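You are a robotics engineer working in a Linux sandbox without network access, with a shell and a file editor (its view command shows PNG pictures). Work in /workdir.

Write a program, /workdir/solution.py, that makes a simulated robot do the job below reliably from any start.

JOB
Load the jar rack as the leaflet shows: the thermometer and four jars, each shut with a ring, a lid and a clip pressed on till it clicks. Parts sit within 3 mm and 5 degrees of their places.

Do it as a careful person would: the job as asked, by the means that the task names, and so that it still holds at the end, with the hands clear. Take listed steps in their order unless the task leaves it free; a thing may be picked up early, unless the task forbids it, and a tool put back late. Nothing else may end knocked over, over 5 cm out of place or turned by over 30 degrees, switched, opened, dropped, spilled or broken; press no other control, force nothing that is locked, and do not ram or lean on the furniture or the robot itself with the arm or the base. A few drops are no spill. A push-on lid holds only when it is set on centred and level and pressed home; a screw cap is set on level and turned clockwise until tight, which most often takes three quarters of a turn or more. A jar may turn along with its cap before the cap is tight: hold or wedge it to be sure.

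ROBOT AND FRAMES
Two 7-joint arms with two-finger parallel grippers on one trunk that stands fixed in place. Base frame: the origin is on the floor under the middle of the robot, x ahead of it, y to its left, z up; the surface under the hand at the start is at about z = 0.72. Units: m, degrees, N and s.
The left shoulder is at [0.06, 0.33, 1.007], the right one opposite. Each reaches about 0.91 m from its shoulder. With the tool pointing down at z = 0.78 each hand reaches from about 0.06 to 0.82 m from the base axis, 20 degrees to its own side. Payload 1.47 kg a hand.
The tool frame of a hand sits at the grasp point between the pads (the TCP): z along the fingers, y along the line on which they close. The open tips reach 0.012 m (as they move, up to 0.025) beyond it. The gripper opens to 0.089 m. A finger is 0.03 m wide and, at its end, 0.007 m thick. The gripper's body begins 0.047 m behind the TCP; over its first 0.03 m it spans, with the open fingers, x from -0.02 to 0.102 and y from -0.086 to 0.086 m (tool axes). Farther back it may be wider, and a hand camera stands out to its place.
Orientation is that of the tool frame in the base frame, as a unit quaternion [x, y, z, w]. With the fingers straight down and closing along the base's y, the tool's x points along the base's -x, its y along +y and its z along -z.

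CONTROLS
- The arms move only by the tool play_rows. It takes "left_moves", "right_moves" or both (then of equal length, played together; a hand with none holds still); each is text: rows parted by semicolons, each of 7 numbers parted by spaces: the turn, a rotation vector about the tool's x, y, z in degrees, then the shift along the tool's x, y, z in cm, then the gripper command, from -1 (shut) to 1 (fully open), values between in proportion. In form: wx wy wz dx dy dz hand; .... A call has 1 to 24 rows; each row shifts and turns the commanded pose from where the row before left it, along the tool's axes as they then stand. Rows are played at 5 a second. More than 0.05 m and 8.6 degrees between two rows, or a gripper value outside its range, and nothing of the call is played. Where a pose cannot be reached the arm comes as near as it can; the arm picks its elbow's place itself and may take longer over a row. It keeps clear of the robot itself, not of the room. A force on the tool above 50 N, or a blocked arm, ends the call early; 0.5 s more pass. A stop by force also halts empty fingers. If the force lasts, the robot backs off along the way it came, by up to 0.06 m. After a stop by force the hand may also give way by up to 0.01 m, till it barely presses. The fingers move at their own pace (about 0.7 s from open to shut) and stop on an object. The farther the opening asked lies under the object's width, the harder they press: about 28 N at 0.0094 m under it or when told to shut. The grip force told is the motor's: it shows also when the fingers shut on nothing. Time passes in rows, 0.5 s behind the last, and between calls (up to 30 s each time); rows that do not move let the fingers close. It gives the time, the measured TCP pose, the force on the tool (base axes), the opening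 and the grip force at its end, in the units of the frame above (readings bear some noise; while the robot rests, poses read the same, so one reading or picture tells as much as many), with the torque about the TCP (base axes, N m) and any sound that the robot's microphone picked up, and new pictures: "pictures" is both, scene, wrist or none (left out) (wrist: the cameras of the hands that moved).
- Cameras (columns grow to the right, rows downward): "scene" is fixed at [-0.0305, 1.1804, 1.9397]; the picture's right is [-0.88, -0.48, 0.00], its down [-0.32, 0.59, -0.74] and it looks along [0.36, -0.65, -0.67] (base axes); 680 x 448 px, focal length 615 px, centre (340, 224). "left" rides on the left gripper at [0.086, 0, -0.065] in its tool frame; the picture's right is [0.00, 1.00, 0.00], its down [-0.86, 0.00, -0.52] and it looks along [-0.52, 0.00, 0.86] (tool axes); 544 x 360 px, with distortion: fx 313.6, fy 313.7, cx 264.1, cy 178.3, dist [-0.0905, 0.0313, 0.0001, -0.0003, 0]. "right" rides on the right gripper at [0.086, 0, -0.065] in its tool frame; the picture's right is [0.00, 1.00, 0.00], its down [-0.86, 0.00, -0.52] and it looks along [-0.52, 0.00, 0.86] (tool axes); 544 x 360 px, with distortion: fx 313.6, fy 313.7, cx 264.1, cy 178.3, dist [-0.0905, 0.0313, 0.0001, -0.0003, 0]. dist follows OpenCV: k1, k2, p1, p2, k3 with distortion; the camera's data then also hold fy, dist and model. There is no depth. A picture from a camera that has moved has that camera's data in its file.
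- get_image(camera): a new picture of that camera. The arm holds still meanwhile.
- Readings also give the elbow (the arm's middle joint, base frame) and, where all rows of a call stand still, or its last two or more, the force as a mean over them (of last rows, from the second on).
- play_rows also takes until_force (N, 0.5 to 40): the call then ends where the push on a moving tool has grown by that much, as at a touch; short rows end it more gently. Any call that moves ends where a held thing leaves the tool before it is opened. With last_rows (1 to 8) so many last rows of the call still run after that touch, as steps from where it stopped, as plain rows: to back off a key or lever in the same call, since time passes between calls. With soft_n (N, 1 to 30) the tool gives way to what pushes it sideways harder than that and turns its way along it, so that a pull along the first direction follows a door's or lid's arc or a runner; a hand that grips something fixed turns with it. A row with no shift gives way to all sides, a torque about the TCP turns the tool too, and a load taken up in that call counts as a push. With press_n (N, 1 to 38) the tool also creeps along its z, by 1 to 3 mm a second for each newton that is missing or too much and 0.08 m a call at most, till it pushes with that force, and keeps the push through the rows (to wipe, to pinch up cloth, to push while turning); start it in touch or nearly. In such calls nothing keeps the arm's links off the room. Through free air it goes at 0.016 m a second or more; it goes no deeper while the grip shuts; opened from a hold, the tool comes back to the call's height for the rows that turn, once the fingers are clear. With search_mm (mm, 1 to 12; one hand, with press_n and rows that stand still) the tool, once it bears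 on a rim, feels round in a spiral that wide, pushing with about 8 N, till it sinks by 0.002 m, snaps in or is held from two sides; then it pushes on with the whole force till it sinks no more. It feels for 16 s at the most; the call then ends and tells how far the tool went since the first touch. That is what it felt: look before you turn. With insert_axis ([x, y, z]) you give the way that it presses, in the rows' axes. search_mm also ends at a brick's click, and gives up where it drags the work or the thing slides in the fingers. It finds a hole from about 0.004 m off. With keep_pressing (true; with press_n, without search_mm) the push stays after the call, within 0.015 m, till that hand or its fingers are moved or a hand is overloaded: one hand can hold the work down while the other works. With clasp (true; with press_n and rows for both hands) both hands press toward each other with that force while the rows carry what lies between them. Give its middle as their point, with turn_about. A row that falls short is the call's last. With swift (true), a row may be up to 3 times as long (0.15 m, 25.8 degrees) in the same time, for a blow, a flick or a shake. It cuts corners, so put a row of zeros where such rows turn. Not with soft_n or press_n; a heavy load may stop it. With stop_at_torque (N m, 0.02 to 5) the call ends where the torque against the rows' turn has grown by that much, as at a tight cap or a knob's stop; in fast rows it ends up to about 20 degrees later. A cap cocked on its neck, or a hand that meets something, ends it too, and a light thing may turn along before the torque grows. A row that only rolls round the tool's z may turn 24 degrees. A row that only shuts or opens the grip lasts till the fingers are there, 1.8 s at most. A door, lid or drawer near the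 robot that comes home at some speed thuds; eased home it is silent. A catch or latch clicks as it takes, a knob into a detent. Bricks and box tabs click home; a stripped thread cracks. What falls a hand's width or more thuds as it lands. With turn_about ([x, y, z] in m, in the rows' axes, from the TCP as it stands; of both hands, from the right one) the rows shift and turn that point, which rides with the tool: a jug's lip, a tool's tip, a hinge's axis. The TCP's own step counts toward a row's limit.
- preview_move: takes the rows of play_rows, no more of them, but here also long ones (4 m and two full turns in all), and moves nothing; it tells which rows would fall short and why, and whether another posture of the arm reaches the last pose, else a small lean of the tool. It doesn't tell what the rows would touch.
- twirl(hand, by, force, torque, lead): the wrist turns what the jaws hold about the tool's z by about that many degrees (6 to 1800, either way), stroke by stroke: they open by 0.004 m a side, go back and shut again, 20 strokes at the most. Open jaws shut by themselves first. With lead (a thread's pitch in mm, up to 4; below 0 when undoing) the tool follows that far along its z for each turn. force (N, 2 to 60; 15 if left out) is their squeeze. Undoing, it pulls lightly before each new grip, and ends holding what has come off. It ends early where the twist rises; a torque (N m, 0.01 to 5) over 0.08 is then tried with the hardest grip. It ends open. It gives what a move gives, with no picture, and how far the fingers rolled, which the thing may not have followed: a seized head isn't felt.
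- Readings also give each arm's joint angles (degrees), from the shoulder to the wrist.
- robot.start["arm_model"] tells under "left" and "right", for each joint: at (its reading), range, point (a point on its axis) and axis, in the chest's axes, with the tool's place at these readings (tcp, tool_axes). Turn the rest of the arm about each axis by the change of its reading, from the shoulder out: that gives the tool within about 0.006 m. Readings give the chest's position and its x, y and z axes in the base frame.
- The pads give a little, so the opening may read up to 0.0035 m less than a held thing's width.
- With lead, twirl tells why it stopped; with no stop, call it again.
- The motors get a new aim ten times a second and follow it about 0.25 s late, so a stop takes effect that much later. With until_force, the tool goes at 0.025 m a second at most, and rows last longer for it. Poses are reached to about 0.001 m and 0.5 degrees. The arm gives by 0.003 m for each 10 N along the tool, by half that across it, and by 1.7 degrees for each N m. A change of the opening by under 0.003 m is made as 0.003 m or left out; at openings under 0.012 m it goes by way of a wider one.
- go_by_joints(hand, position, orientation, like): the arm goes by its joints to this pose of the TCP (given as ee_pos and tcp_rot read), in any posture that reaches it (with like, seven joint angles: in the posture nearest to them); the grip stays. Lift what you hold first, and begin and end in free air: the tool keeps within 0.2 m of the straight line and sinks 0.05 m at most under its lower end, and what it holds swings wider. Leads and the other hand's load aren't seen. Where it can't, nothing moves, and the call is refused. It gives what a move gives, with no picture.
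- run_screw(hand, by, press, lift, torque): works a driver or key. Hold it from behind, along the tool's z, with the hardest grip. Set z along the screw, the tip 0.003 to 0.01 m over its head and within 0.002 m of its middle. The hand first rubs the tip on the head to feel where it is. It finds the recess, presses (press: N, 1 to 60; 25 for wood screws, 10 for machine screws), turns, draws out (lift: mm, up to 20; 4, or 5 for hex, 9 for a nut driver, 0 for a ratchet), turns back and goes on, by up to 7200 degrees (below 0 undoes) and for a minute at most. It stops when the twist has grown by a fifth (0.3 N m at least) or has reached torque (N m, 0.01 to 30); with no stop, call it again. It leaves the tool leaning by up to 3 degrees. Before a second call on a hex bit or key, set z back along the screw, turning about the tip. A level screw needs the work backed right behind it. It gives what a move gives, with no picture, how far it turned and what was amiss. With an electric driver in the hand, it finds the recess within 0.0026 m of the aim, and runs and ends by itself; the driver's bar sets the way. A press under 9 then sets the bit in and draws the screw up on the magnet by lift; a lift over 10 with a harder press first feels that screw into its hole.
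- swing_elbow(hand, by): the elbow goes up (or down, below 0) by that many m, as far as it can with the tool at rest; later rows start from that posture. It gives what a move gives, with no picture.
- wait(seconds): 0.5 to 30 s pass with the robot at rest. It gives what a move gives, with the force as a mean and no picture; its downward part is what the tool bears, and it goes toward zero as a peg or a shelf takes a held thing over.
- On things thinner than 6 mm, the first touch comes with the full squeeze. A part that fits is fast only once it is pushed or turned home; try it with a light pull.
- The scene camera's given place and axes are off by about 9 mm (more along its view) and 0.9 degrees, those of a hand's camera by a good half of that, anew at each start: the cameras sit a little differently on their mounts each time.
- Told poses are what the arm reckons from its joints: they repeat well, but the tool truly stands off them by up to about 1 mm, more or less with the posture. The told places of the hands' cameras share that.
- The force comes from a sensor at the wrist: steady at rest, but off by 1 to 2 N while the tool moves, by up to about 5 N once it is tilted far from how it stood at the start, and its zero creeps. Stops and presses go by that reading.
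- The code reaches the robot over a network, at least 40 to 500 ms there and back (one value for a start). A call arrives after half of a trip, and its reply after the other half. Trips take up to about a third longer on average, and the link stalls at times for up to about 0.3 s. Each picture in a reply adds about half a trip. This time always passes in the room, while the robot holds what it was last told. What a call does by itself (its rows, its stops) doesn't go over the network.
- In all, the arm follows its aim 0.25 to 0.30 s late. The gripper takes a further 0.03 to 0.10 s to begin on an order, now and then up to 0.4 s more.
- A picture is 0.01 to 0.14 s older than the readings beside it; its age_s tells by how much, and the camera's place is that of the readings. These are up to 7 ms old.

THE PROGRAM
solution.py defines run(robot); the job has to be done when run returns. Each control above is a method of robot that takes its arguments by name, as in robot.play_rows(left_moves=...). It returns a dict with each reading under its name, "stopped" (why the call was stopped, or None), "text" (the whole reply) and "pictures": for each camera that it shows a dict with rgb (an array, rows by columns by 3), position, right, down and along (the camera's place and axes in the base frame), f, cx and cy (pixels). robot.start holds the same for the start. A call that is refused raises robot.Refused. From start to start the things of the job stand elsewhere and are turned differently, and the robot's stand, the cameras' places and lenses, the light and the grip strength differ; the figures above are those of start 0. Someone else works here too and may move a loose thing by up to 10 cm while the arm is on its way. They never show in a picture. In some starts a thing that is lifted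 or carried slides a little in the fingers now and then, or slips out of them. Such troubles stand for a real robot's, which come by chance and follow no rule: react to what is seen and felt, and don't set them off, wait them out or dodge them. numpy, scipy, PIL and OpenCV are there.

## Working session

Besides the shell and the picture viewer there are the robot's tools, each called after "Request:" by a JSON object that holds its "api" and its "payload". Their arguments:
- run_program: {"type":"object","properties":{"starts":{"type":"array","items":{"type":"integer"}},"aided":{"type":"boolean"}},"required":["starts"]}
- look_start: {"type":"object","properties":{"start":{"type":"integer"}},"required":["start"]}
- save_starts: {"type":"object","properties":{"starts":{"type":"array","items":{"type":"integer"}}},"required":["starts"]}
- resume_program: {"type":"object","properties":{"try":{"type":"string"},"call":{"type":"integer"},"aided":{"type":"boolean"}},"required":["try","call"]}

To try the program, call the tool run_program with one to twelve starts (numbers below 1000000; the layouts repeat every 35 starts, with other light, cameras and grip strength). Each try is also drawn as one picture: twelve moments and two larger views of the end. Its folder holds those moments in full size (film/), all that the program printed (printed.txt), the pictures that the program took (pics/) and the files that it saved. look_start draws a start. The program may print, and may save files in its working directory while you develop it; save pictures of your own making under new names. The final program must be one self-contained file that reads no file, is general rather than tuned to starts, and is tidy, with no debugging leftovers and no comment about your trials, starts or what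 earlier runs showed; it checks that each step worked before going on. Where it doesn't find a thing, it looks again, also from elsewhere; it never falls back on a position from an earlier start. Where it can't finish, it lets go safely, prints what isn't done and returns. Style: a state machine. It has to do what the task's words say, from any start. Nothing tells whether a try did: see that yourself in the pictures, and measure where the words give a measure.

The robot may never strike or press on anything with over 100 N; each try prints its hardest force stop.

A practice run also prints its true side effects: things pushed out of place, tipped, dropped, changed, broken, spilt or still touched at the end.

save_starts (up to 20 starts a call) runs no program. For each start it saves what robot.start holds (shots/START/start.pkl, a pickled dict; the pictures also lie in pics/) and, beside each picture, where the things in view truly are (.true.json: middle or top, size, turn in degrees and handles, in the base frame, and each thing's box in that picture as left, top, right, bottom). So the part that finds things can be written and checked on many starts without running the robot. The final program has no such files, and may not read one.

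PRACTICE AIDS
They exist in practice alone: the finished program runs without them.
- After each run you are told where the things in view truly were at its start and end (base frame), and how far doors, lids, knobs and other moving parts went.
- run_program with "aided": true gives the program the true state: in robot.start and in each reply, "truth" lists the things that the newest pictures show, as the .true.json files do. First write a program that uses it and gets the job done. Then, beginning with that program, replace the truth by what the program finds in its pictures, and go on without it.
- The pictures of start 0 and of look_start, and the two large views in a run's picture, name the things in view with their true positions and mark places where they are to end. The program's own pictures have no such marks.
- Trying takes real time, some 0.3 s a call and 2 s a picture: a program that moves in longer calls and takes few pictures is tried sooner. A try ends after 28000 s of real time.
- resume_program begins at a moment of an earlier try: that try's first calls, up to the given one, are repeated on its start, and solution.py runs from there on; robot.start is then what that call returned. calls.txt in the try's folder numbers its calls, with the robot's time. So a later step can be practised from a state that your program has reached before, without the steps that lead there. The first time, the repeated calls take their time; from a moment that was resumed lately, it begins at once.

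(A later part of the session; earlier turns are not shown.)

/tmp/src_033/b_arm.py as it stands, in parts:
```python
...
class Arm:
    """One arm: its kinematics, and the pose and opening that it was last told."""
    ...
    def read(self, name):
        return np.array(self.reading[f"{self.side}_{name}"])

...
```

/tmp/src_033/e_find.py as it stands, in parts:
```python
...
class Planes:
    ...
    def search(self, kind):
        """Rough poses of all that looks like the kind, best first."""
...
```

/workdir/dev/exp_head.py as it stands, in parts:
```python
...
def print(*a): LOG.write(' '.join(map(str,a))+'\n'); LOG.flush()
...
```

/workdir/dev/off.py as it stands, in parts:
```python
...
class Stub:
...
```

View /workdir/runs/033_start88/film.png

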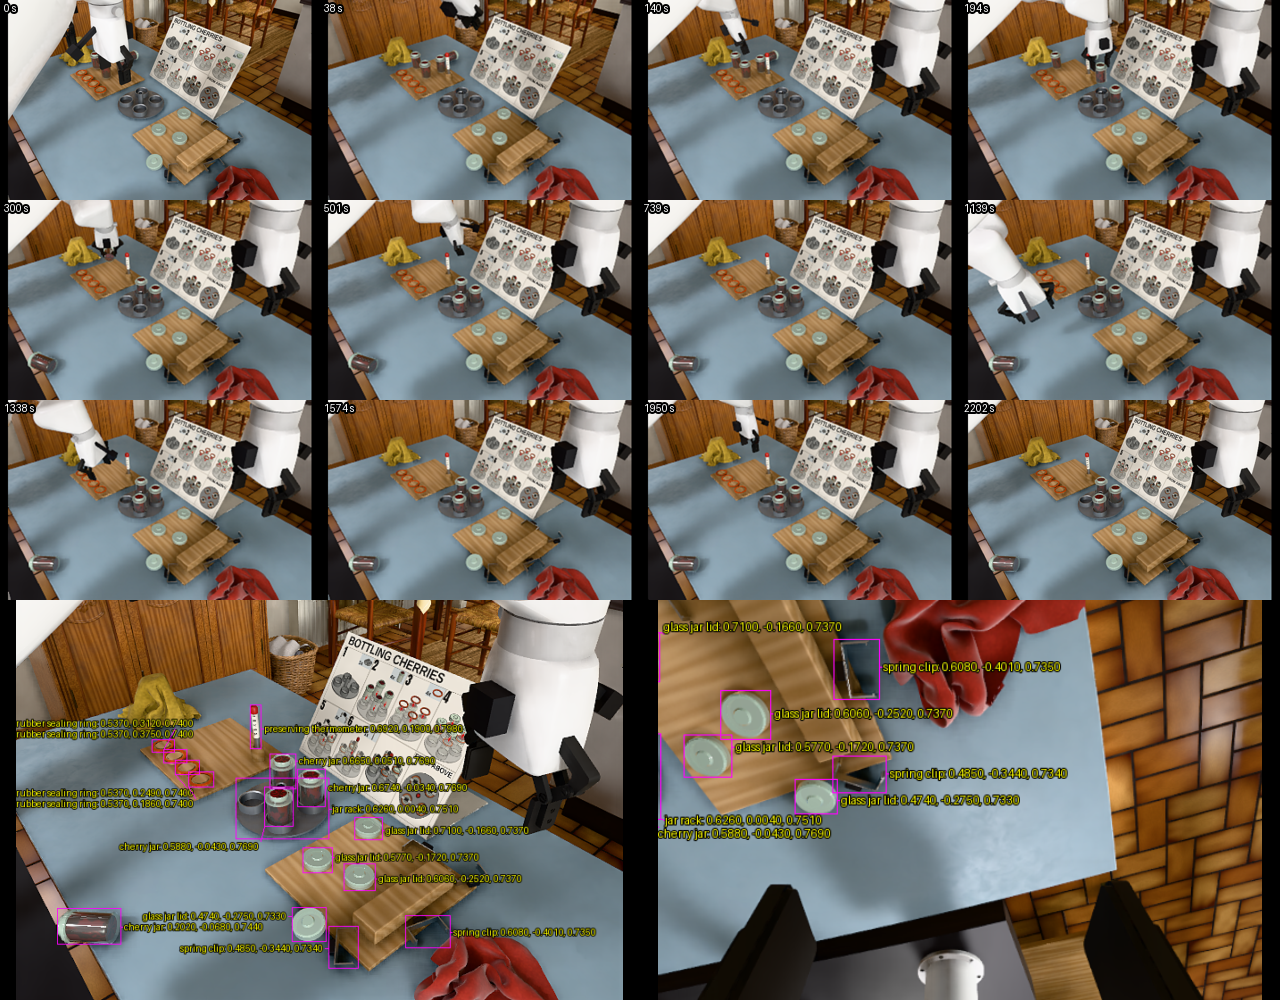

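```bash
cd /workdir; cat > dev/rings.py <<'E'
# rings.py RUN : one line for each ring lift
import sys,re,glob
for f in sorted(glob.glob('/workdir/runs/%s_*/log.txt'%sys.argv[1])):
    L=open(f).read().split('\n'); idx=[i for i,l in enumerate(L) if 'MOVE' in l]+[len(L)]
    for a,b in zip(idx,idx[1:]):
        if 'MOVE ring' not in L[a]: continue
        B=L[a:b]; m=re.search(r'\((.*?)\).* (left|right) hold \d (\S+) .*held \[(.*)\]',L[a])
        c=next((i for i,l in enumerate(B) if l.startswith('CARRY')),len(B))
        g=[re.search(r'gap (\S+) (\S+)N',l).groups() for l in B[:c] if 'gap ' in l]
        g=[x for x in g if float(x[0].split('/')[0])<58]
        lf=[l.split()[1] for l in B[:c] if l.startswith('    left')]
        ld=[re.sub(r'\s+',' ',l.split('change')[1]) for l in B if l.startswith('    load')]
        tr=[l[10:] for l in B if 'TROUBLE' in l]
        nx=next((re.search(r'\(.*?\) t\S+',l).group(0) for l in B if 'refit ring' in l),'') if tr else ''
        print(f.split('start')[1][:3].strip('/'),m.group(2)[0],m.group(3),[round(float(v)) for v in m.group(4).split()[::2]],lf,' '.join('%s:%s'%x for x in g[-3:]),ld[:1],tr and (tr[0][:20],m.group(1),nx) or '')
E
python dev/rings.py 033
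```

```text
56 l 7>7 [0, 18] ['-0.1'] 53.6/52.00:4.30 53.6/53.08:2.80 53.6/53.38:0.50 [' [-0.5 0. 0.9] [0.3 0.4 0. ]'] 
56 l 0>0 [0, 16] ['-0.4'] 53.2/52.00:4.20 53.2/53.20:0.50 [' [ 0.6 -0.2 1.5] [-0.7 0.7 0. ]'] 
56 l 0>0 [0, 16] ['-0.1'] 52.8/52.00:2.10 52.8/52.20:2.40 52.8/52.50:0.50 [' [ 0.1 -0.2 0.1] [-0.2 0. -0. ]'] 
56 l 0>0 [0, 16] ['0.8'] 53.9/52.00:4.60 53.9/53.34:1.00 [' [0. 0. 0.] [0. 0. 0.]'] ('the ring slipped out', '533.7 292.9 740.5', '(535.4 293.0 740.5) t0.0')
56 l 0>0 [0, 16] ['-0.3'] 53.6/52.00:5.30 53.6/53.42:0.60 [' [ 0.3 -0.1 3.9] [-0. -0.5 -0. ]'] 
63 r 7>7 [0, 18] ['0.0'] 53.2/52.00:3.00 53.2/52.65:2.50 53.2/52.95:0.70 [' [-0.5 -0.2 0.1] [-0.2 0.1 -0. ]'] 
63 l 7>7 [0, 18] ['-0.4'] 54.0/52.00:4.50 54.0/53.30:0.70 [' [-0.2 0. -0.2] [ 0. -0.4 0. ]'] 
63 l 0>0 [0, 16] ['0.1'] 53.6/52.00:3.50 53.6/52.97:1.00 [' [ 0.2 -0. 2.2] [-0.2 0.2 -0. ]'] 
63 l 0>0 [0, 16] ['0.0'] 54.0/52.00:4.80 54.0/53.40:1.00 [' [0. 0. 0.] [0. 0. 0.]'] ('the ring slipped out', '537.8 373.7 740.5', '(537.3 374.2 740.5) t0.0')
63 l 0>0 [0, 16] ['-0.0'] 54.0/52.00:5.90 54.0/53.77:1.20 54.0/53.97:0.30 [' [ 0.1 -0. -0.3] [-0.1 0.1 0. ]'] 
64 l 7>7 [0, 18] ['0.4'] 53.6/52.00:4.10 53.6/53.17:0.50 [' [0.1 0.1 0.7] [-0.3 -0.2 -0. ]'] 
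64 l 0>0 [0, 16] ['0.5'] 53.6/52.00:4.30 53.6/53.23:0.80 [' [0. 0. 0.] [0. 0. 0.]'] ('the ring slipped out', '538.1 361.0 740.5', '(537.5 361.4 740.5) t0.0')
64 l 0>0 [0, 16] ['0.0'] 53.6/52.00:3.90 53.6/53.10:0.30 [' [0. 0. 0.] [0. 0. 0.]'] ('the ring slipped out', '537.5 361.4 740.5', '(539.9 363.7 740.5) t0.0')
64 l 0>0 [0, 16] ['-0.4'] 53.2/52.00:3.30 53.2/52.90:0.60 [' [-0.3 -0. -0.6] [-0.2 -0.2 0. ]'] 
64 l 0>0 [0, 16] ['-0.0'] 53.6/52.00:3.40 53.6/52.94:1.00 [' [ 0.5 -0.1 0.3] [ 0.2 0.1 -0. ]'] 
64 l 0>0 [0, 16] ['0.6'] 53.6/52.00:3.60 53.2/52.85:0.30 [' [ 0.1 -0. 0.2] [ 0. -0.1 0. ]'] 
67 l 0>0 [0, 16] ['-0.5'] 53.7/52.00:3.80 53.7/53.07:0.60 [' [-0.2 0. 2.6] [-0.5 -0.3 0. ]'] 
67 l 0>0 [0, 16] ['-0.0'] 54.1/52.00:4.40 54.1/53.27:0.80 [' [0. 0. 0.] [0. 0. 0.]'] ('the ring slipped out', '536.1 235.9 740.5', '(537.3 235.5 740.5) t0.0')
67 l 0>0 [0, 16] ['-0.3'] 54.1/52.00:5.60 54.1/53.66:1.20 54.1/53.72:0.30 [' [ 0.4 -0. 0.6] [-0.5 -0.2 -0. ]'] 
67 l 0>0 [0, 16] ['-0.4'] 52.7/52.00:2.40 52.7/52.60:0.70 [' [0.2 0.2 0.1] [ 0. -0.2 -0. ]'] 
67 l 0>0 [0, 16] ['0.0'] 54.1/52.00:4.40 54.1/53.27:0.90 [' [ 0.2 -0.1 4. ] [ 0. 0.2 -0. ]'] 
68 l -7>-7 [0, 18] ['-0.6'] 53.6/52.00:4.10 53.6/53.17:0.80 [' [0. 0. 0.] [0. 0. 0.]'] ('the ring slipped out', '537.4 474.1 740.5', '(538.1 474.1 740.5) t0.0')
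68 l -7>-7 [0, 18] ['0.1'] 54.0/52.00:5.70 54.0/53.70:0.60 [' [0.3 0.1 0.3] [-0.3 -0.1 0. ]'] 
68 l 0>0 [0, 16] ['0.2'] 52.9/52.00:3.10 52.9/52.68:0.50 [' [-0. -0. 0.5] [0.1 0.1 0. ]'] 
68 l 0>0 [0, 16] ['-0.7'] 54.0/52.00:4.70 54.0/53.37:0.50 [' [0. 0. 0.] [0. 0. 0.]'] ('the ring slipped out', '537.4 348.8 740.5', '(549.7 324.1 743.1) t0.3')
68 l 0>0 [0, 16] ['0.4'] 53.6/52.00:6.20 53.6/53.57:1.10 53.6/53.73:0.30 [' [0.1 0. 1.6] [-0.6 1.7 0. ]'] 
68 l 14>14 [4, 18] []  [] ('the ring is not wher', '549.7 324.1 743.1', '(554.7 335.9 738.6) t17.7')
68 l 25>7 [-8, 20] ['-0.4'] 54.0/52.00:5.50 54.0/53.63:1.00 [' [ 0.1 0.1 -0.1] [0.6 0.1 0.1]'] 
70 l 7>7 [0, 18] ['0.5'] 54.0/52.00:4.80 54.0/53.40:0.70 [' [ 0.2 -0. 0.7] [-0.2 0.1 -0. ]'] 
70 r 14>14 [0, 18] ['-0.4'] 54.0/52.00:7.80 54.0/54.00:0.90 [' [ 0.3 0.2 -0.1] [ 0.2 -0.1 0.1]'] 
70 l 0>0 [0, 16] ['0.0'] 54.0/52.00:3.90 54.0/53.10:1.60 54.0/53.40:0.30 [' [-0. -0.1 0.7] [-0.1 -0.1 0. ]'] 
70 l 0>0 [0, 16] ['0.1'] 53.6/52.00:3.70 53.6/53.03:0.40 [' [0.4 0.1 0.7] [0.1 0.5 0. ]'] 
74 l 7>7 [0, 18] ['0.5'] 53.6/52.00:3.70 53.6/53.03:1.00 [' [-0.1 -0.1 0.7] [-0.1 0. -0. ]'] 
74 r 7>7 [0, 18] ['1.3'] 53.6/52.00:4.50 53.6/53.30:0.40 [' [-0.1 -0.2 0.1] [-0.3 -0. -0. ]'] 
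74 l 7>7 [0, 18] ['-0.6'] 53.2/52.00:2.60 53.2/52.67:0.30 [' [ 0.5 -0. 0.5] [ 0. -0.4 0. ]'] 
74 l 0>0 [0, 16] ['-0.5'] 53.6/52.00:3.90 53.6/53.10:0.60 [' [ 0.2 -0.1 1.5] [ 0.3 0.6 -0. ]'] 
83 l 7>7 [4, 18] ['-0.7'] 53.6/52.00:3.80 53.6/53.07:0.50 [' [-0.2 0.1 -0.3] [-0.3 -0.4 -0. ]'] 
83 l 0>0 [0, 16] ['0.4'] 53.6/52.00:5.80 53.6/53.73:1.00 [' [0. 0. 0.] [0. 0. 0.]'] ('the ring slipped out', '539.2 428.8 740.5', '(539.0 429.2 740.5) t0.0')
83 l 0>0 [0, 16] ['0.1'] 53.3/52.00:2.50 53.3/52.63:0.40 [' [0.3 0. 0.7] [-0.3 -0. 0. ]'] 
83 l 0>0 [0, 16] ['0.4'] 54.0/52.00:4.10 54.0/53.17:0.40 [' [0. 0. 0.] [0. 0. 0.]'] ('the ring slipped out', '538.8 365.9 740.5', '(543.9 359.0 739.7) t20.2')
83 l 0>0 [0, 16] ['-5.2'] 53.6/52.00:5.50 53.6/53.63:1.00 [' [0. 0. 0.] [0. 0. 0.]'] ('the ring slipped out', '538.4 302.8 740.5', '(538.1 303.7 740.5) t0.0')
83 l 0>0 [0, 16] ['-0.3'] 53.3/52.00:3.40 53.3/52.94:0.30 [' [-0.2 -0.2 -0.1] [-0.1 0. -0. ]'] 
83 l 13>-7 [0, 18] ['0.3'] 54.0/52.00:4.50 54.0/53.30:0.60 [' [-0.4 -0.1 -0.2] [ 0.1 0.1 -0. ]'] 
85 l 21>21 [-8, 18] ['0.0'] 54.0/52.00:4.80 54.0/53.40:0.80 [' [-0.2 -0.1 -0. ] [-0.3 -0.1 -0.1]'] 
85 l 14>14 [0, 18] ['0.1'] 53.5/52.00:3.30 53.2/52.90:0.80 [' [-0.7 -0.2 -0.1] [0.1 0.4 0. ]'] 
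85 l 0>0 [0, 16] ['-0.2'] 53.5/52.00:3.30 53.5/52.90:0.30 [' [0. 0. 0.] [0. 0. 0.]'] ('the ring slipped out', '585.8 363.9 740.5', '(586.8 363.2 740.5) t0.0')
85 l 0>0 [0, 16] ['0.6'] 54.0/52.00:4.50 54.0/53.30:1.00 [' [0. 0. 0.] [0. 0. 0.]'] ('the ring slipped out', '586.8 363.2 740.5', '(585.1 362.8 740.5) t0.0')
85 l 0>0 [0, 16] ['0.0'] 53.5/52.00:5.60 53.5/53.66:1.00 [' [0. 0. 0.] [0. 0. 0.]'] ('the ring slipped out', '585.1 362.8 740.5', '(585.1 362.7 740.5) t0.0')
85 l 0>0 [0, 16] ['-0.4'] 54.0/52.00:4.10 54.0/53.17:1.00 [' [0.4 0.1 1.5] [-0.3 0.8 0. ]'] 
85 l 0>0 [0, 16] ['-0.8'] 53.5/52.00:3.80 53.5/53.07:0.60 [' [-0.2 0.1 -0.5] [ 0. -0.1 0. ]'] 
90 l 0>0 [0, 16] ['0.4'] 53.5/52.00:4.30 53.5/53.23:1.20 53.5/53.43:0.60 [' [-0.4 -0.1 0.4] [-0.2 0.4 -0. ]'] 
90 l 0>0 [0, 16] ['0.3'] 53.2/52.00:4.40 53.2/53.27:0.80 [' [ 0.4 -0.1 1.4] [0.1 0.3 0. ]'] 
90 l 0>0 [0, 16] ['-0.2'] 53.5/52.00:4.70 53.5/53.37:0.30 [' [ 0.4 -0.1 1.6] [-0.2 0.5 -0. ]'] 
90 l 0>0 [0, 16] ['0.1'] 53.5/52.00:4.80 53.5/53.40:1.00 [' [0. 0. 0.] [0. 0. 0.]'] ('the ring slipped out', '537.3 361.2 740.5', '(537.7 361.2 740.5) t0.0')
90 l 0>0 [0, 16] ['-0.3'] 53.2/52.77:1.10 53.2/52.78:2.50 53.2/53.08:0.80 [' [-0.1 0. 0.4] [-0.4 0.2 0. ]'] 
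92 r 0>0 [0, 16] ['-0.3'] 54.1/52.00:3.80 54.1/53.07:0.70 [' [0.3 0. 1.8] [-0.1 0.2 0. ]'] 
92 l 0>0 [0, 16] ['-0.2'] 53.0/52.00:2.40 53.0/52.60:0.60 [' [-0.2 -0.1 -0.3] [-0.4 0. -0. ]'] 
92 l 0>0 [0, 16] ['-0.1'] 53.7/52.00:4.10 53.7/53.17:0.50 [' [-0.8 0. 3.4] [-0. -0.9 0. ]'] 
92 l 0>0 [0, 16] ['-0.5'] 54.1/52.00:4.40 54.1/53.27:0.80 [' [0. 0. 0.] [0. 0. 0.]'] ('the ring slipped out', '537.0 325.4 740.5', '(537.1 325.0 740.5) t0.0')
92 l 0>0 [0, 16] ['0.1'] 53.0/52.00:3.40 53.0/52.94:0.50 [' [-0.6 -0.1 -0.2] [ 0.2 0.1 -0. ]'] 
```

```bash
cd /workdir; for r in 025 031 032 033; do python dev/rings.py $r 2>/dev/null; done > /tmp/rings.txt; python - <<'E'
import re,collections
T=collections.defaultdict(lambda:[0,0])
for l in open('/tmp/rings.txt'):
    m=re.search(r'\[(-?\d+), (\d+)\] .*:(\d\.\d+) \[',l)
    if not m: continue
    f=float(m.group(3)); k=(int(m.group(2)), 'lo' if f<.45 else 'mid' if f<.75 else 'hi'); T[k][0]+=1; T[k][1]+='slipped' in l
for k in sorted(T): print(k,T[k])
E
grep slipped /tmp/rings.txt | grep -v ", 16\]" | cut -c1-220
```

```text
(16, 'hi') [16, 10]
(16, 'lo') [12, 3]
(16, 'mid') [15, 1]
(18, 'hi') [5, 1]
(18, 'lo') [2, 0]
(18, 'mid') [8, 0]
(20, 'hi') [37, 3]
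(20, 'lo') [34, 3]
(20, 'mid') [50, 4]
43 l -7>-7 [0, 20] ['0.7'] 53.6/52.00:3.80 53.6/53.07:0.90 [' [0. 0. 0.] [0. 0. 0.]'] ('the ring slipped out', '536.8 424.5 740.5', '(537.1 424.6 740.5) t0.0')
59 r 21>21 [-12, 20] ['-0.5'] 53.9/52.00:4.70 53.9/53.37:0.60 [' [0. 0. 0.] [0. 0. 0.]'] ('the ring slipped out', '756.9 -427.8 740.5', '(756.3 -428.3 740.5) t0.0')
80 l -5>7 [0, 20] ['0.7'] 53.6/52.00:3.60 53.6/53.00:0.80 [' [0. 0. 0.] [0. 0. 0.]'] ('the ring slipped out', '645.4 289.7 740.1', '(644.7 289.9 740.1) t13.3')
80 l 7>7 [0, 20] ['-4.7'] 53.6/52.00:3.90 53.6/53.10:0.60 [' [0. 0. 0.] [0. 0. 0.]'] ('the ring slipped out', '687.7 412.5 740.5', '')
101 l 0>0 [0, 20] ['0.3'] 51.9/52.00:0.90 [' [0. 0. 0.] [0. 0. 0.]'] ('the ring slipped out', '535.1 236.0 740.5', '(537.0 236.3 740.5) t0.0')
101 l 0>0 [0, 20] ['-5.5'] 52.4/52.00:2.20 52.8/52.54:1.90 53.2/52.83:0.70 [' [0. 0. 0.] [0. 0. 0.]'] ('the ring slipped out', '538.5 426.3 740.5', '(538.8 425.8 740.5) t0.0')
50 l 14>14 [-12, 20] ['-0.3'] 53.6/52.00:3.90 53.6/53.10:0.40 [' [0. 0. 0.] [0. 0. 0.]'] ('the ring slipped out', '585.6 426.3 740.5', '(585.2 426.1 740.5) t0.0')
51 l 0>0 [0, 20] ['0.5'] 52.5/52.00:1.50 52.5/52.30:0.30 [' [0. 0. 0.] [0. 0. 0.]'] ('the ring slipped out', '586.8 348.0 740.5', '(586.5 348.0 740.5) t0.0')
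51 l 0>0 [0, 20] ['-0.0'] 52.5/52.00:2.00 52.5/52.47:0.60 [' [0. 0. 0.] [0. 0. 0.]'] ('the ring slipped out', '586.5 348.0 740.5', '(586.7 348.2 740.5) t0.0')
54 l 0>0 [0, 20] ['1.0'] 53.2/52.00:2.60 53.2/52.67:0.40 [' [0. 0. 0.] [0. 0. 0.]'] ('the ring slipped out', '595.3 420.7 740.5', '(594.4 420.6 740.5) t0.0')
68 l -7>-7 [0, 18] ['-0.6'] 53.6/52.00:4.10 53.6/53.17:0.80 [' [0. 0. 0.] [0. 0. 0.]'] ('the ring slipped out', '537.4 474.1 740.5', '(538.1 474.1 740.5) t0.0')
```

```bash
cd /workdir; for s in 63 70; do n=$(grep -n "can't get there" runs/033_start$s/log.txt | head -1 | cut -d: -f1); echo "== $s"; dev/ll 033_start$s $((n-14)) $((n+8)) 150; done; for s in 70 74 67; do n=$(grep -n "does not lie" runs/033_start$s/log.txt | head -1 | cut -d: -f1); echo "== $s"; dev/ll 033_start$s $((n-22)) $((n+10)) 130; done
```

```text
== 63
 #299 swing_elbow 0.11311388173142589 [623.1 -254.6 825.2] F [0.4 0.4 -0.4] gap 88.8/0.00 0.00N 
 #300 look right [49 55 -20 94 114 -48 -43]
 clip 0.60 (627.6 -259.5 735.0) t90.0 y44.4
 #303 [622.3 -254.7 754.6] F [0.4 0.8 0.] gap 80.8/80.30 0.10N 
 left -0.3 
 #304 [622.3 -254.6 754.9] F [0.4 0.9 0.2] gap 60.0/50.80 23.30N 
CARRY #305
 #306 [542.7 0.9 865.2] F [0. 0.8 -0.6] gap 60.0/50.80 23.40N right hand out of reach, approached as far as the arm can: row 17 (row 17: joint 7 at it
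 #307 [571. 4.1 873.4] F [-0.2 0.4 -0.2] gap 60.0/50.80 23.70N 
 #308 [502.1 -51.1 1019.2] F [-0.1 0.9 -0.2] gap 60.0/50.80 22.70N right hand out of reach, approached as far as the arm can: row 7 (row 7: joint 6, 7
 REFUSED go_by_joints it found no way there; nothing moved
 REFUSED go_by_joints it found no way there; nothing moved
 #312 go_by_joints [693.7 59. 1061.6] F [0.2 0.5 -0.1] gap 60.0/0.00 23.60N 
 REFUSED go_by_joints it found no way there; nothing moved
 TROUBLE the right arm can't get there: it found no way there; nothing moved
RECOVER #313
 #314 look right [9 46 58 69 92 -41 -136]
 clip 0.63 (703.2 60.0 1041.8) t89.4 y125.2
 clip 0.62 (703.2 60.0 1041.8) t88.9 y125.3
 clip 0.54 (703.2 59.8 1041.2) t92.2 y125.1
 load [-13.6 0. 16.6] change [-0.1 0. 0.5] [0.1 -0.1 -0.3]
 #316 swing_elbow 0.12015105084778299 [621.9 -254.6 825.4] F [0.6 0.5 -0.2] gap 60.0/0.00 23.40N 
 #317 look right [17 54 21 97 86 -72 -36]
== 70
 #277 swing_elbow 0.09653429264710045 [509.6 -304.5 824.8] F [-0.1 -0.9 0.] gap 88.3/0.00 0.10N 
 #278 look right [39 42 -2 122 102 -60 -20]
 clip 0.54 (512.9 -310.6 735.0) t90.0 y-145.2
 #281 [509. -304.5 755.5] F [0.1 -0.9 0.] gap 80.4/80.30 0.00N 
 left 0.3 
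 #282 [509.1 -304.6 755.6] F [0.2 -0.9 0.2] gap 60.0/50.80 23.80N 
CARRY #283
 #284 [485.5 -40.5 791.6] F [0.1 -0.3 -0.6] gap 60.0/50.80 23.80N right hand out of reach, approached as far as the arm can: row 20 (row 20: joint 7 a
 #285 [497.1 -27.8 792.] F [0.5 -0.6 -0.1] gap 60.0/50.80 24.00N 
 #286 [478.8 -54.3 975.7] F [0.1 -0.5 -0.2] gap 60.0/50.80 23.60N right hand out of reach, approached as far as the arm can: row 7 (row 7: joint 6, 7 
 REFUSED go_by_joints it found no way there; nothing moved
 REFUSED go_by_joints it found no way there; nothing moved
 #290 go_by_joints [639.2 80.9 949.3] F [0. 0. -0.3] gap 60.0/0.00 23.60N 
 REFUSED go_by_joints it found no way there; nothing moved
 TROUBLE the right arm can't get there: it found no way there; nothing moved
RECOVER #291
 #292 look right [2 51 65 85 84 -40 -136]
 clip 0.39 (645.9 80.2 928.6) t79.8 y-40.0
 clip 0.39 (645.9 80.3 928.6) t80.6 y-40.0
 clip 0.39 (642.2 80.1 935.1) t69.1 y-41.1
 load [-13.9 -0.1 16.5] change [-0.4 -0.1 0.3] [0.3 0.4 -0.2]
 #294 swing_elbow 0.10199262480946247 [508.8 -304.3 825.4] F [-0.1 -0.8 0.] gap 60.0/0.00 24.00N 
 #295 look right [18 44 21 122 93 -74 -17]
== 70
 MOVE clip 0.63 (512.4 -410.2 731.0) t77.6 y-162.9 right hold 1 -18>60 seat None [482. 10.5 741.] t0 held [6.6 -0. 22.2]
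GRASP #348
 #350 look right [-16 6 9 139 -34 29 -84]
 clip 0.57 (512.6 -410.3 731.0) t77.6 y-163.0
 #353 [511.6 -411.1 755.3] F [0.3 -0.3 -0.5] gap 80.0/80.30 0.10N 
 left 0.3 
 #354 [511. -411.6 755.] F [0. -0.6 0.] gap 60.0/50.80 23.10N 
CARRY #355
 #357 [470.7 30.6 816.1] F [-0.2 -0.6 -0.3] gap 60.0/50.80 22.30N 
 #358 look right [83 54 -31 83 -27 80 129]
 clip 0.58 (482.3 10.4 810.7) t0.9 y29.6
 clip 0.60 (482.3 10.6 810.5) t1.7 y29.5
 clip 0.60 (482.2 10.6 810.5) t1.9 y29.4
 load [7.1 0.1 22.5] change [0.5 0.1 0.3] [-0.3 -0.4 -0.1]
PUT #358
 #359 [469.7 29.7 816.1] F [-0.1 -0.7 0.] gap 60.0/50.80 22.60N 
 #360 [470.2 30.2 744.8] F [-0.1 -0.7 0.3] gap 60.0/50.80 22.70N !touch
 left -1.2 touch
VERIFY #363
 #365 look right [83 54 -31 84 -27 80 129]
 clip 0.46 (481.6 11.1 741.0) t0.0 y29.6
 clip 0.54 (482.1 8.7 737.7) t9.9 y28.8
 TROUBLE the clip does not lie as it should
RECOVER #365
INSPECT #365
 #367 look right [60 22 -24 111 11 50 120]
 #369 look right [59 45 -14 75 -11 79 71]
 find_parts clip 0.55 (481.5 11.0 741.0) t0.0 y-149.9
 refit clip 0.55 (481.5 11.0 741.0) t0.0 y-149.9
INSPECT #369
 #371 look right [49 37 -12 77 -2 76 62]
== 74
 MOVE clip 0.61 (766.9 -395.0 732.1) t90.9 y-5.0 right hold 2 8>20 seat None [458. 40.5 726.] t90 held [-4. -15. 24.9]
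GRASP #380
 #384 look right [-6 51 -2 66 3 55 -3]
 clip 0.58 (766.9 -394.8 732.1) t90.9 y-5.2
 #387 [765.8 -411.6 757.9] F [-0.1 -0.2 0.1] gap 32.3/32.40 0.20N 
 left 0.1 
 #388 [765.8 -411.6 758.] F [-0.2 -0.2 0.4] gap 13.3/2.90 25.60N 
CARRY #389
 #391 look right [0 33 40 110 -1 42 -84]
 clip 0.46 (456.9 41.3 794.4) t90.5 y118.8
 clip 0.48 (456.8 41.1 794.0) t91.8 y118.2
 clip 0.48 (457.0 41.4 794.8) t92.1 y118.8
 load [-4. -15.4 24.9] change [0. -0.4 -0.1] [0.3 -0. 0.2]
PUT #391
 #392 [473.4 43.3 820.9] F [-0.3 0.1 0.2] gap 12.9/2.90 25.20N 
 #393 [474. 42.5 751.4] F [-0.2 -0.5 0.6] gap 12.9/2.90 25.50N !touch
 left 0.0 touch
VERIFY #396
 #398 look right [-1 33 41 110 -1 42 -85]
 clip 0.44 (458.6 40.2 726.0) t90.0 y120.2
 clip 0.52 (458.8 38.9 722.3) t92.3 y119.1
 TROUBLE the clip does not lie as it should
RECOVER #398
INSPECT #398
 #400 look right [22 26 24 108 -14 48 -37]
 #402 look right [28 16 12 125 6 27 40]
 find_parts clip 0.54 (458.2 40.0 726.0) t90.0 y120.5
 refit clip 0.54 (458.3 40.0 726.0) t90.0 y120.5
 MOVE clip 0.54 (458.3 40.0 726.0) t90.0 y120.5 left hold 1 50>-40 seat 1 [613.9 -83.8 811.] t0 held [-9.9 0. 21.5]
GRASP #402
== 67
 load [10.4 -0.2 26.8] change [-0.2 -0.2 7.5] [-0.8 20.8 -0.4]
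 rack 0.24 (618.7 79.4 720.0) t0.0 y91.1
 lid 0.62 (574.9 121.8 809.7) t0.0
 #387 look right [59 32 -16 98 -41 28 79]
 clip 0.52 (605.4 122.6 878.4) t0.8 y90.2
 clip 0.51 (605.4 122.4 879.3) t0.2 y90.4
 clip 0.56 (605.0 122.5 878.9) t2.4 y91.0
 load [10.3 -0.3 27.1] change [-0.1 -0.1 0.4] [-0.2 0.5 0.1]
 rack 0.32 (618.5 79.2 720.0) t0.0 y91.0
 lid 0.48 (574.9 121.8 809.7) t0.0
PUT #387
 #388 [548.3 120.5 895.3] F [0.1 0.7 0.2] gap 60.5/50.80 22.50N 
 #389 [549.8 119.8 820.] F [-0.5 0.9 0.8] gap 60.5/50.80 22.70N !touch
 left -6.0 touch
 #390 [549.5 120.1 820.2] F [-2.4 -1.5 5.8] gap 60.5/50.80 22.90N 
 #391 [550.9 119. 817.1] F [0.7 -0.1 6.9] gap 60.5/50.80 23.20N 
 #392 [551.7 120. 816.9] F [0.4 0. 11.] gap 59.8/50.80 23.30N 
 #393 [552.8 120.3 816.] F [1. -0.6 13.8] gap 59.8/50.80 22.60N 
VERIFY #397
 #399 look right [62 30 -17 102 -44 28 83]
 clip 0.43 (573.4 118.6 811.0) t0.0 y90.8
 clip 0.49 (573.4 121.8 804.7) t2.3 y91.0
 TROUBLE the clip does not lie as it should
RECOVER #399
INSPECT #399
 #401 look right [52 32 -11 85 -2 53 111]
 #403 look right [52 40 1 74 -31 63 26]
 find_parts clip 0.65 (573.2 121.9 809.7) t0.3 y90.8
 refit clip 0.65 (573.2 121.9 809.7) t0.4 y90.7
 clip 0.63 (573.2 121.8 811.0) t0.0 y90.8
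 clip 0.65 (573.2 121.9 809.7) t0.3 y90.8
```

```bash
cd /workdir; dev/r <<'E'
rob=Stub(35); a=Arm(rob,'right'); print(np.degrees(a.limits).round())
E
grep -c "out of reach" runs/03[23]_*/log.txt | tr '\n' ' '; echo; grep -h "out of reach" runs/03[23]_*/log.txt | sed -E 's/.*as the arm can: //' | cut -c1-60 | sed -E 's/row [0-9]+//g' | sort | uniq -c; n=$(grep -n "can't get there" runs/033_start63/log.txt | head -1 | cut -d: -f1); dev/ll 033_start63 $((n-22)) $((n-14)) 150; dev/ll 033_start63 $((n+8)) $((n+50)) 130 | grep -v "^ clip"
```

```text
[[-175.  175.]
 [-116.  118.]
 [-175.  175.]
 [  -3.  181.]
 [-175.  175.]
 [ -95.  178.]
 [-175.  175.]]
runs/032_start100/log.txt:0 runs/032_start101/log.txt:0 runs/032_start104/log.txt:0 runs/032_start115/log.txt:0 runs/032_start48/log.txt:0 runs/032_start49/log.txt:0 runs/032_start50/log.txt:3 runs/032_start51/log.txt:0 runs/032_start54/log.txt:0 runs/032_start58/log.txt:0 runs/032_start61/log.txt:2 runs/032_start62/log.txt:1 runs/033_start56/log.txt:0 runs/033_start63/log.txt:3 runs/033_start64/log.txt:0 runs/033_start67/log.txt:0 runs/033_start68/log.txt:0 runs/033_start70/log.txt:4 runs/033_start74/log.txt:0 runs/033_start83/log.txt:0 runs/033_start85/log.txt:0 runs/033_start88/log.txt:0 runs/033_start90/log.txt:0 runs/033_start92/log.txt:0 
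      1   TROUBLE a move was out of reach
      3  (: joint 5, 6 at i
      3  (: joint 6 at its en
      2  (: joint 6, 7 at its
      2  (: joint 7 at its 
      2  (: the arm is stretch
INSPECT #293
 #295 look right [19 44 -31 87 29 43 -89]
 #297 look right [3 50 -31 76 59 62 -37]
 find_parts clip 0.65 (751.3 -406.6 730.8) t100.5 y82.4
 refit clip 0.65 (751.3 -406.6 730.8) t100.7 y82.4
 MOVE clip 0.76 (627.9 -259.0 735.0) t90.0 y-135.8 right hold 1 60>-30 seat 0 [703.6 -26.3 811.] t0 held [-13.5 -0. 16.2]
GRASP #297
 #299 swing_elbow 0.11311388173142589 [623.1 -254.6 825.2] F [0.4 0.4 -0.4] gap 88.8/0.00 0.00N 
 #317 look right [17 54 21 97 86 -72 -36]
 #318 [622.1 -254.5 825.5] F [0.5 0.6 -0.1] gap 60.0/50.80 23.30N 
 #319 [622. -254.8 755.2] F [0.3 0.5 0.3] gap 60.0/50.80 22.60N !touch
 left -0.3 touch
INSPECT #322
 #324 swing_elbow 0.09439022215245974 [604.4 -307.9 894.1] F [0.2 0.5 0.1] gap 88.8/0.00 0.10N 
 #325 [555. -312.7 1060.5] F [0.5 0.7 -0.1] gap 88.8/88.90 0.10N right hand out of reach, approached as far as the arm can: row 7 
 #327 go_by_joints [587.8 -313. 1075.4] F [0.2 0.6 -0.1] gap 88.8/0.00 0.00N 
 #329 look right [2 11 1 121 2 35 68]
 #331 look right [9 30 8 90 -20 60 19]
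 find_parts clip 0.65 (628.2 -259.0 735.0) t90.0 y-136.4
 find_parts clip 0.28 (700.7 -376.5 741.7) t8.0 y-90.9
 find_parts clip 0.27 (627.4 -286.1 735.0) t90.0 y-47.3
INSPECT #331
 #333 look right [2 29 5 99 -4 51 39]
 #335 look right [8 32 11 97 -29 57 -7]
 find_parts clip 0.77 (628.2 -258.9 735.0) t90.0 y-136.0
 find_parts clip 0.31 (627.8 -285.8 735.0) t90.0 y-46.6
 find_parts clip 0.25 (655.4 -259.1 735.0) t90.0 y135.2
 refit clip 0.77 (628.2 -258.9 735.0) t90.0 y-136.0
 MOVE clip 0.77 (628.2 -258.9 735.0) t90.0 y-136.0 right hold 1 60>-30 seat 0 [703.6 -26.3 811.] t0 held [-13.5 0. 16.2]
GRASP #335
 #337 look right [63 37 -45 120 -71 34 136]
 #340 [623.2 -254.2 755.7] F [0.2 0.5 0.2] gap 80.0/80.30 0.00N 
 left 0.9 
 #341 [623.1 -254.3 755.9] F [0.2 0.6 0.2] gap 60.0/50.80 22.60N 
CARRY #342
 #345 look right [-4 42 44 90 -65 46 -108]
 load [-13.8 -0.2 16.6] change [-0.3 -0.2 0.4] [0.2 -0.2 -0.]
 rack 0.26 (661.7 18.9 720.0) t0.0 y86.6
 lid 0.49 (702.5 -26.9 809.7) t0.0
PUT #345
 #346 [683. -26.9 888.7] F [0. 0.6 0.1] gap 60.0/50.80 23.50N 
 #347 [682.6 -26.1 818.] F [0. 0.4 1.1] gap 60.0/50.80 23.00N !touch
 left -1.0 touch
 #348 [683.4 -25.4 818.] F [-0.5 -0.2 5.3] gap 60.0/50.80 23.40N 
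```

```bash
cd /workdir; python - <<'E'
import glob,re
for f in sorted(glob.glob('runs/03[123]_*/log.txt')):
    st=''; out=[]
    for l in open(f):
        if l[0].isupper(): st=l.split()[0]
        m=re.search(r'#(\d+) look (\w+) \[(.*)\]',l)
        if m:
            q=list(map(int,m.group(3).split()))
            if q[5]<-5: out.append((st[:4],m.group(1),q[4],q[5]))
    if out: print(f[5:17],out)
E
```

```text
031_start73/ [('GRAS', '307', 24, -45)]
032_start104 [('GRAS', '430', -51, -10)]
032_start54/ [('GRAS', '407', -13, -38)]
032_start62/ [('GRAS', '345', 20, -47)]
033_start56/ [('GRAS', '413', -34, -16)]
033_start63/ [('GRAS', '300', 114, -48), ('RECO', '314', 92, -41), ('RECO', '317', 86, -72)]
033_start70/ [('GRAS', '278', 102, -60), ('RECO', '292', 84, -40), ('RECO', '295', 93, -74)]
033_start92/ [('GRAS', '347', -2, -42)]
```

```bash
cd /workdir; cat dev/mkres.py; cut -c1-200 dev/resume.py | tail -25; grep -n "^SURVEY\|^COMB\|^VERIFY" runs/033_start88/log.txt | head -20; head -c 600 runs/033_start88/calls.txt
```

```text
# mkres.py START "x,y,level;..." : writes dev/resume.py with what robot.start lacks on resuming, and the stacks
import pickle,sys
s=pickle.load(open('/workdir/shots/%s/start.pkl'%sys.argv[1],'rb'))
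levels=[[float(x) for x in p.split(',')] for p in sys.argv[2].split(';')] if len(sys.argv)>2 else []
pics={k:{n:(v[n] if n!='dist' else list(v[n])) for n in ('f','fy','cx','cy','dist')} for k,v in s['pictures'].items() if k!='scene'}
open('/workdir/dev/resume.py','w').write('''

_run, _so = run, Job.sort_out
def _sort_out(self, views):
    b = self.bench
    if not b.seated:
        for x, y, level in %r:
            seat = min(range(4), key=lambda s: apart(place_of(b.seat_frame(JAR, s)), (x / 1000, y / 1000)))
            for kind in PARTS[:int(level)]: b.stacks[seat].append(Thing(kind, b.seat_frame(kind, seat), 1))
            if level == 4: b.clicked.add(seat)
    RACK.sure = 0.3
    return _so(self, views)
Job.sort_out = _sort_out
def run(robot):
    RACK.sure = 0.2
    pics = %r
    for p in pics.values(): p['rgb'] = np.zeros((360, 544, 3))
    spy = type('R', (), {'__getattr__': lambda s, n: getattr(robot, n)})()
    spy.start = dict(robot.start, pictures=pics, arm_model=%r)
    spy.start.setdefault('chest position', %r); spy.start.setdefault('chest axes', %r)
    _run(spy)
'''%(levels,pics,s['arm_model'],s['chest position'],s['chest axes']))


_run, _so = run, Job.sort_out
def _sort_out(self, views):
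    b = self.bench
    if not b.seated:
        for x, y, level in [[736.0, -17.0, 3.0], [742.0, -105.0, 3.0], [657.0, -109.0, 3.0], [651.0, -24.0, 2.0]]:
            seat = min(range(4), key=lambda s: apart(place_of(b.seat_frame(JAR, s)), (x / 1000, y / 1000)))
            for kind in PARTS[:int(level)]: b.stacks[seat].append(Thing(kind, b.seat_frame(kind, seat), 1))
            if level == 4: b.clicked.add(seat)
    RACK.sure = 0.3
    return _so(self, views)
Job.sort_out = _sort_out
def run(robot):
    RACK.sure = 0.2
    pics = {'right': {'f': 313.6, 'fy': 313.7, 'cx': 264.1, 'cy': 178.3, 'dist': [np.float64(-0.0905), np.float64(0.0313), np.float64(0.0001), np.float64(-0.0003), np.float64(0.0)]}, 'left': {'f': 313
    for p in pics.values(): p['rgb'] = np.zeros((360, 544, 3))
    spy = type('R', (), {'__getattr__': lambda s, n: getattr(robot, n)})()
    spy.start = dict(robot.start, pictures=pics, arm_model={'left': {'at': [71.22, -19.55, -40.46, 117.26, -12.86, 78.12, -144.83], 'range': [[-175.0, 175.0], [-116.0, 118.0], [-175.0, 175.0], [-3.0, 
    spy.start.setdefault('chest position', [-0.0, -0.0001, 1.0071]); spy.start.setdefault('chest axes', [[1.0, 0.0004, 0.0], [-0.0004, 1.0, 0.0], [0.0, 0.0, 1.0]])
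    _run(spy)
1:SURVEY #0 t=0 cpu=0
67:VERIFY #58 t=164 cpu=69
90:VERIFY #75 t=203 cpu=74
132:VERIFY #110 t=309 cpu=115
155:VERIFY #126 t=341 cpu=118
160:COMB #128 t=342 cpu=118
178:SURVEY #144 t=386 cpu=141
205:COMB #157 t=414 cpu=182
283:SURVEY #235 t=675 cpu=279
309:COMB #249 t=704 cpu=321
387:SURVEY #327 t=961 cpu=414
413:COMB #341 t=991 cpu=452
492:SURVEY #420 t=1258 cpu=551
518:COMB #434 t=1288 cpu=597
596:SURVEY #512 t=1565 cpu=712
622:COMB #526 t=1595 cpu=759
701:SURVEY #605 t=1882 cpu=872
727:COMB #619 t=1912 cpu=920
805:SURVEY #697 t=2193 cpu=1034
1 5.5 s play_rows
2 7.2 s play_rows
3 12.7 s play_rows
4 14.2 s play_rows
5 14.4 s get_image
6 17.0 s play_rows
7 17.1 s get_image
8 20.2 s play_rows
9 20.4 s get_image
10 21.9 s play_rows
11 22.1 s get_image
12 23.5 s play_rows
13 28.0 s play_rows
14 30.5 s play_rows
15 30.6 s get_image
16 33.3 s play_rows
17 33.5 s get_image
18 36.5 s play_rows
19 36.7 s get_image
20 38.3 s play_rows
21 38.5 s get_image
22 39.9 s play_rows
23 54.8 s play_rows
24 55.0 s get_image
25 58.6 s play_rows
26 58.8 s get_image
27 63.3 s play_rows
28 64.7 s swing_elbow
29 64.9 s get_image
30 69.6 s play_rows
31 71.4 s
```

Request:
{"api": "save_starts", "payload": {"starts": [88]}}

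```text
shots/88: start.pkl, pics/000_scene.true.json, pics/000_right.true.json, pics/000_left.true.json
```

```bash
cd /workdir; python - <<'E'
import glob,re,numpy as np
tot={}
for f in sorted(glob.glob('runs/0[23][0-9]_*/log.txt')):
    if not re.search(r'runs/0(25|31|32|33)',f): continue
    L=open(f).read().split('\n'); src=None
    for i,l in enumerate(L):
        m=re.search(r'MOVE (\w+) \S+ \((.*?)\).*?(?:seat \S+ \[(.*?)\]|HANDOVER)',l)
        if m: kind=m.group(1); src=np.array(m.group(2).split(),float); dst=np.array((m.group(3) or '0 0 0').split(),float); tot[kind]=tot.get(kind,0)+1; g=None
        if l.startswith('CARRY'):
            p=[x for x in L[i-6:i] if ' F [' in x]; g=np.array(re.search(r'\[(.*?)\]',p[-1]).group(1).split(),float) if p else None
        if 'left the tool' in l and kind!='ring':
            p=np.array(re.search(r'\[(.*?)\]',l).group(1).split(),float); p0=[x for x in L[i-6:i] if ' F [' in x]
            g0=np.array(re.search(r'\[(.*?)\]',p0[-1]).group(1).split(),float) if p0 else p
            nx=next((re.search(r'\(.*?\) t\S+',x).group(0) for x in L[i:i+60] if 'refit '+kind in x),'')
            print(f[5:17],kind,'up %.0f'%(p[2]-g0[2]),'along %.0f of %.0f'%(np.linalg.norm((p-g0)[:2]),np.linalg.norm((dst-src)[:2])),'row',re.search(r'row (\d+)',l).group(1),nx)
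print(tot)
E
```

```text
025_start36/ clip up 98 along 220 of 410 row 14 (533.1 -134.2 735.0) t90.0
025_start43/ clip up 68 along 99 of 264 row 6 (395.0 -263.9 726.0) t90.0
025_start43/ clip up 42 along 223 of 263 row 1 (455.1 5.4 726.0) t90.0
025_start43/ clip up 35 along 180 of 154 row 17 (463.3 177.1 726.0) t90.0
025_start43/ therm up 43 along 1 of 173 row 4 (692.3 239.7 798.0) t0.0
025_start59/ lid up 70 along 1 of 250 row 7 (494.0 260.8 733.1) t0.2
025_start60/ clip up 46 along 1 of 160 row 5 (556.3 -54.0 735.0) t90.0
031_start76/ jar up 70 along 1 of 426 row 7 (608.8 446.4 769.0) t0.0
031_start76/ lid up 69 along 1 of 181 row 7 (571.0 -127.8 737.0) t0.0
031_start80/ jar up 73 along 320 of 315 row 14 (783.2 235.1 769.0) t0.0
032_start104 jar up 71 along 0 of 386 row 7 (821.7 507.3 745.8) t87.3
032_start50/ jar up 98 along 90 of 394 row 5 (612.8 325.2 761.4) t74.8
032_start51/ clip up 50 along 157 of 245 row 24 (484.4 30.4 726.0) t90.0
032_start54/ clip up 71 along 152 of 422 row 6 (769.7 -152.5 750.2) t180.0
032_start54/ clip up 88 along 68 of 301 row 4 (792.0 -134.5 735.0) t90.0
032_start54/ clip up 51 along 1 of 158 row 5 (509.0 -37.5 726.0) t90.0
032_start62/ lid up 142 along 258 of 260 row 11 (637.3 24.3 809.7) t0.7
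032_start62/ therm up 61 along 1 of 233 row 6 (739.8 237.7 798.0) t0.0
033_start56/ jar up 70 along 164 of 165 row 13 (668.3 87.5 769.0) t0.0
033_start56/ lid up 84 along 63 of 318 row 5 (485.1 -221.0 734.7) t16.5
033_start67/ jar up 155 along 139 of 368 row 6 (594.4 261.6 769.0) t0.0
033_start67/ lid up 71 along 1 of 179 row 7 (577.6 -123.0 737.0) t0.0
033_start68/ lid up 102 along 145 of 322 row 6 (694.7 -67.4 737.0) t0.0
033_start68/ lid up 49 along 0 of 230 row 5 (691.3 -73.1 737.0) t0.0
033_start68/ clip up 56 along 1 of 403 row 5 (764.8 -261.3 730.9) t76.2
033_start68/ therm up 68 along 0 of 173 row 6 (692.5 290.2 798.0) t0.0
033_start83/ jar up 106 along 69 of 339 row 4 (724.7 394.2 769.0) t0.0
033_start83/ jar up 50 along 0 of 307 row 5 (725.0 394.1 769.0) t0.0
033_start83/ clip up 68 along 1 of 251 row 6 (528.7 -109.0 735.0) t90.0
033_start88/ jar up 91 along 436 of 437 row 17 
033_start90/ jar up 68 along 1 of 479 row 6 (715.4 441.2 769.0) t0.0
033_start90/ clip up 68 along 64 of 309 row 4 (704.8 -223.4 735.0) t90.0
{'jar': 214, 'ring': 188, 'lid': 155, 'clip': 258, 'therm': 38}
```

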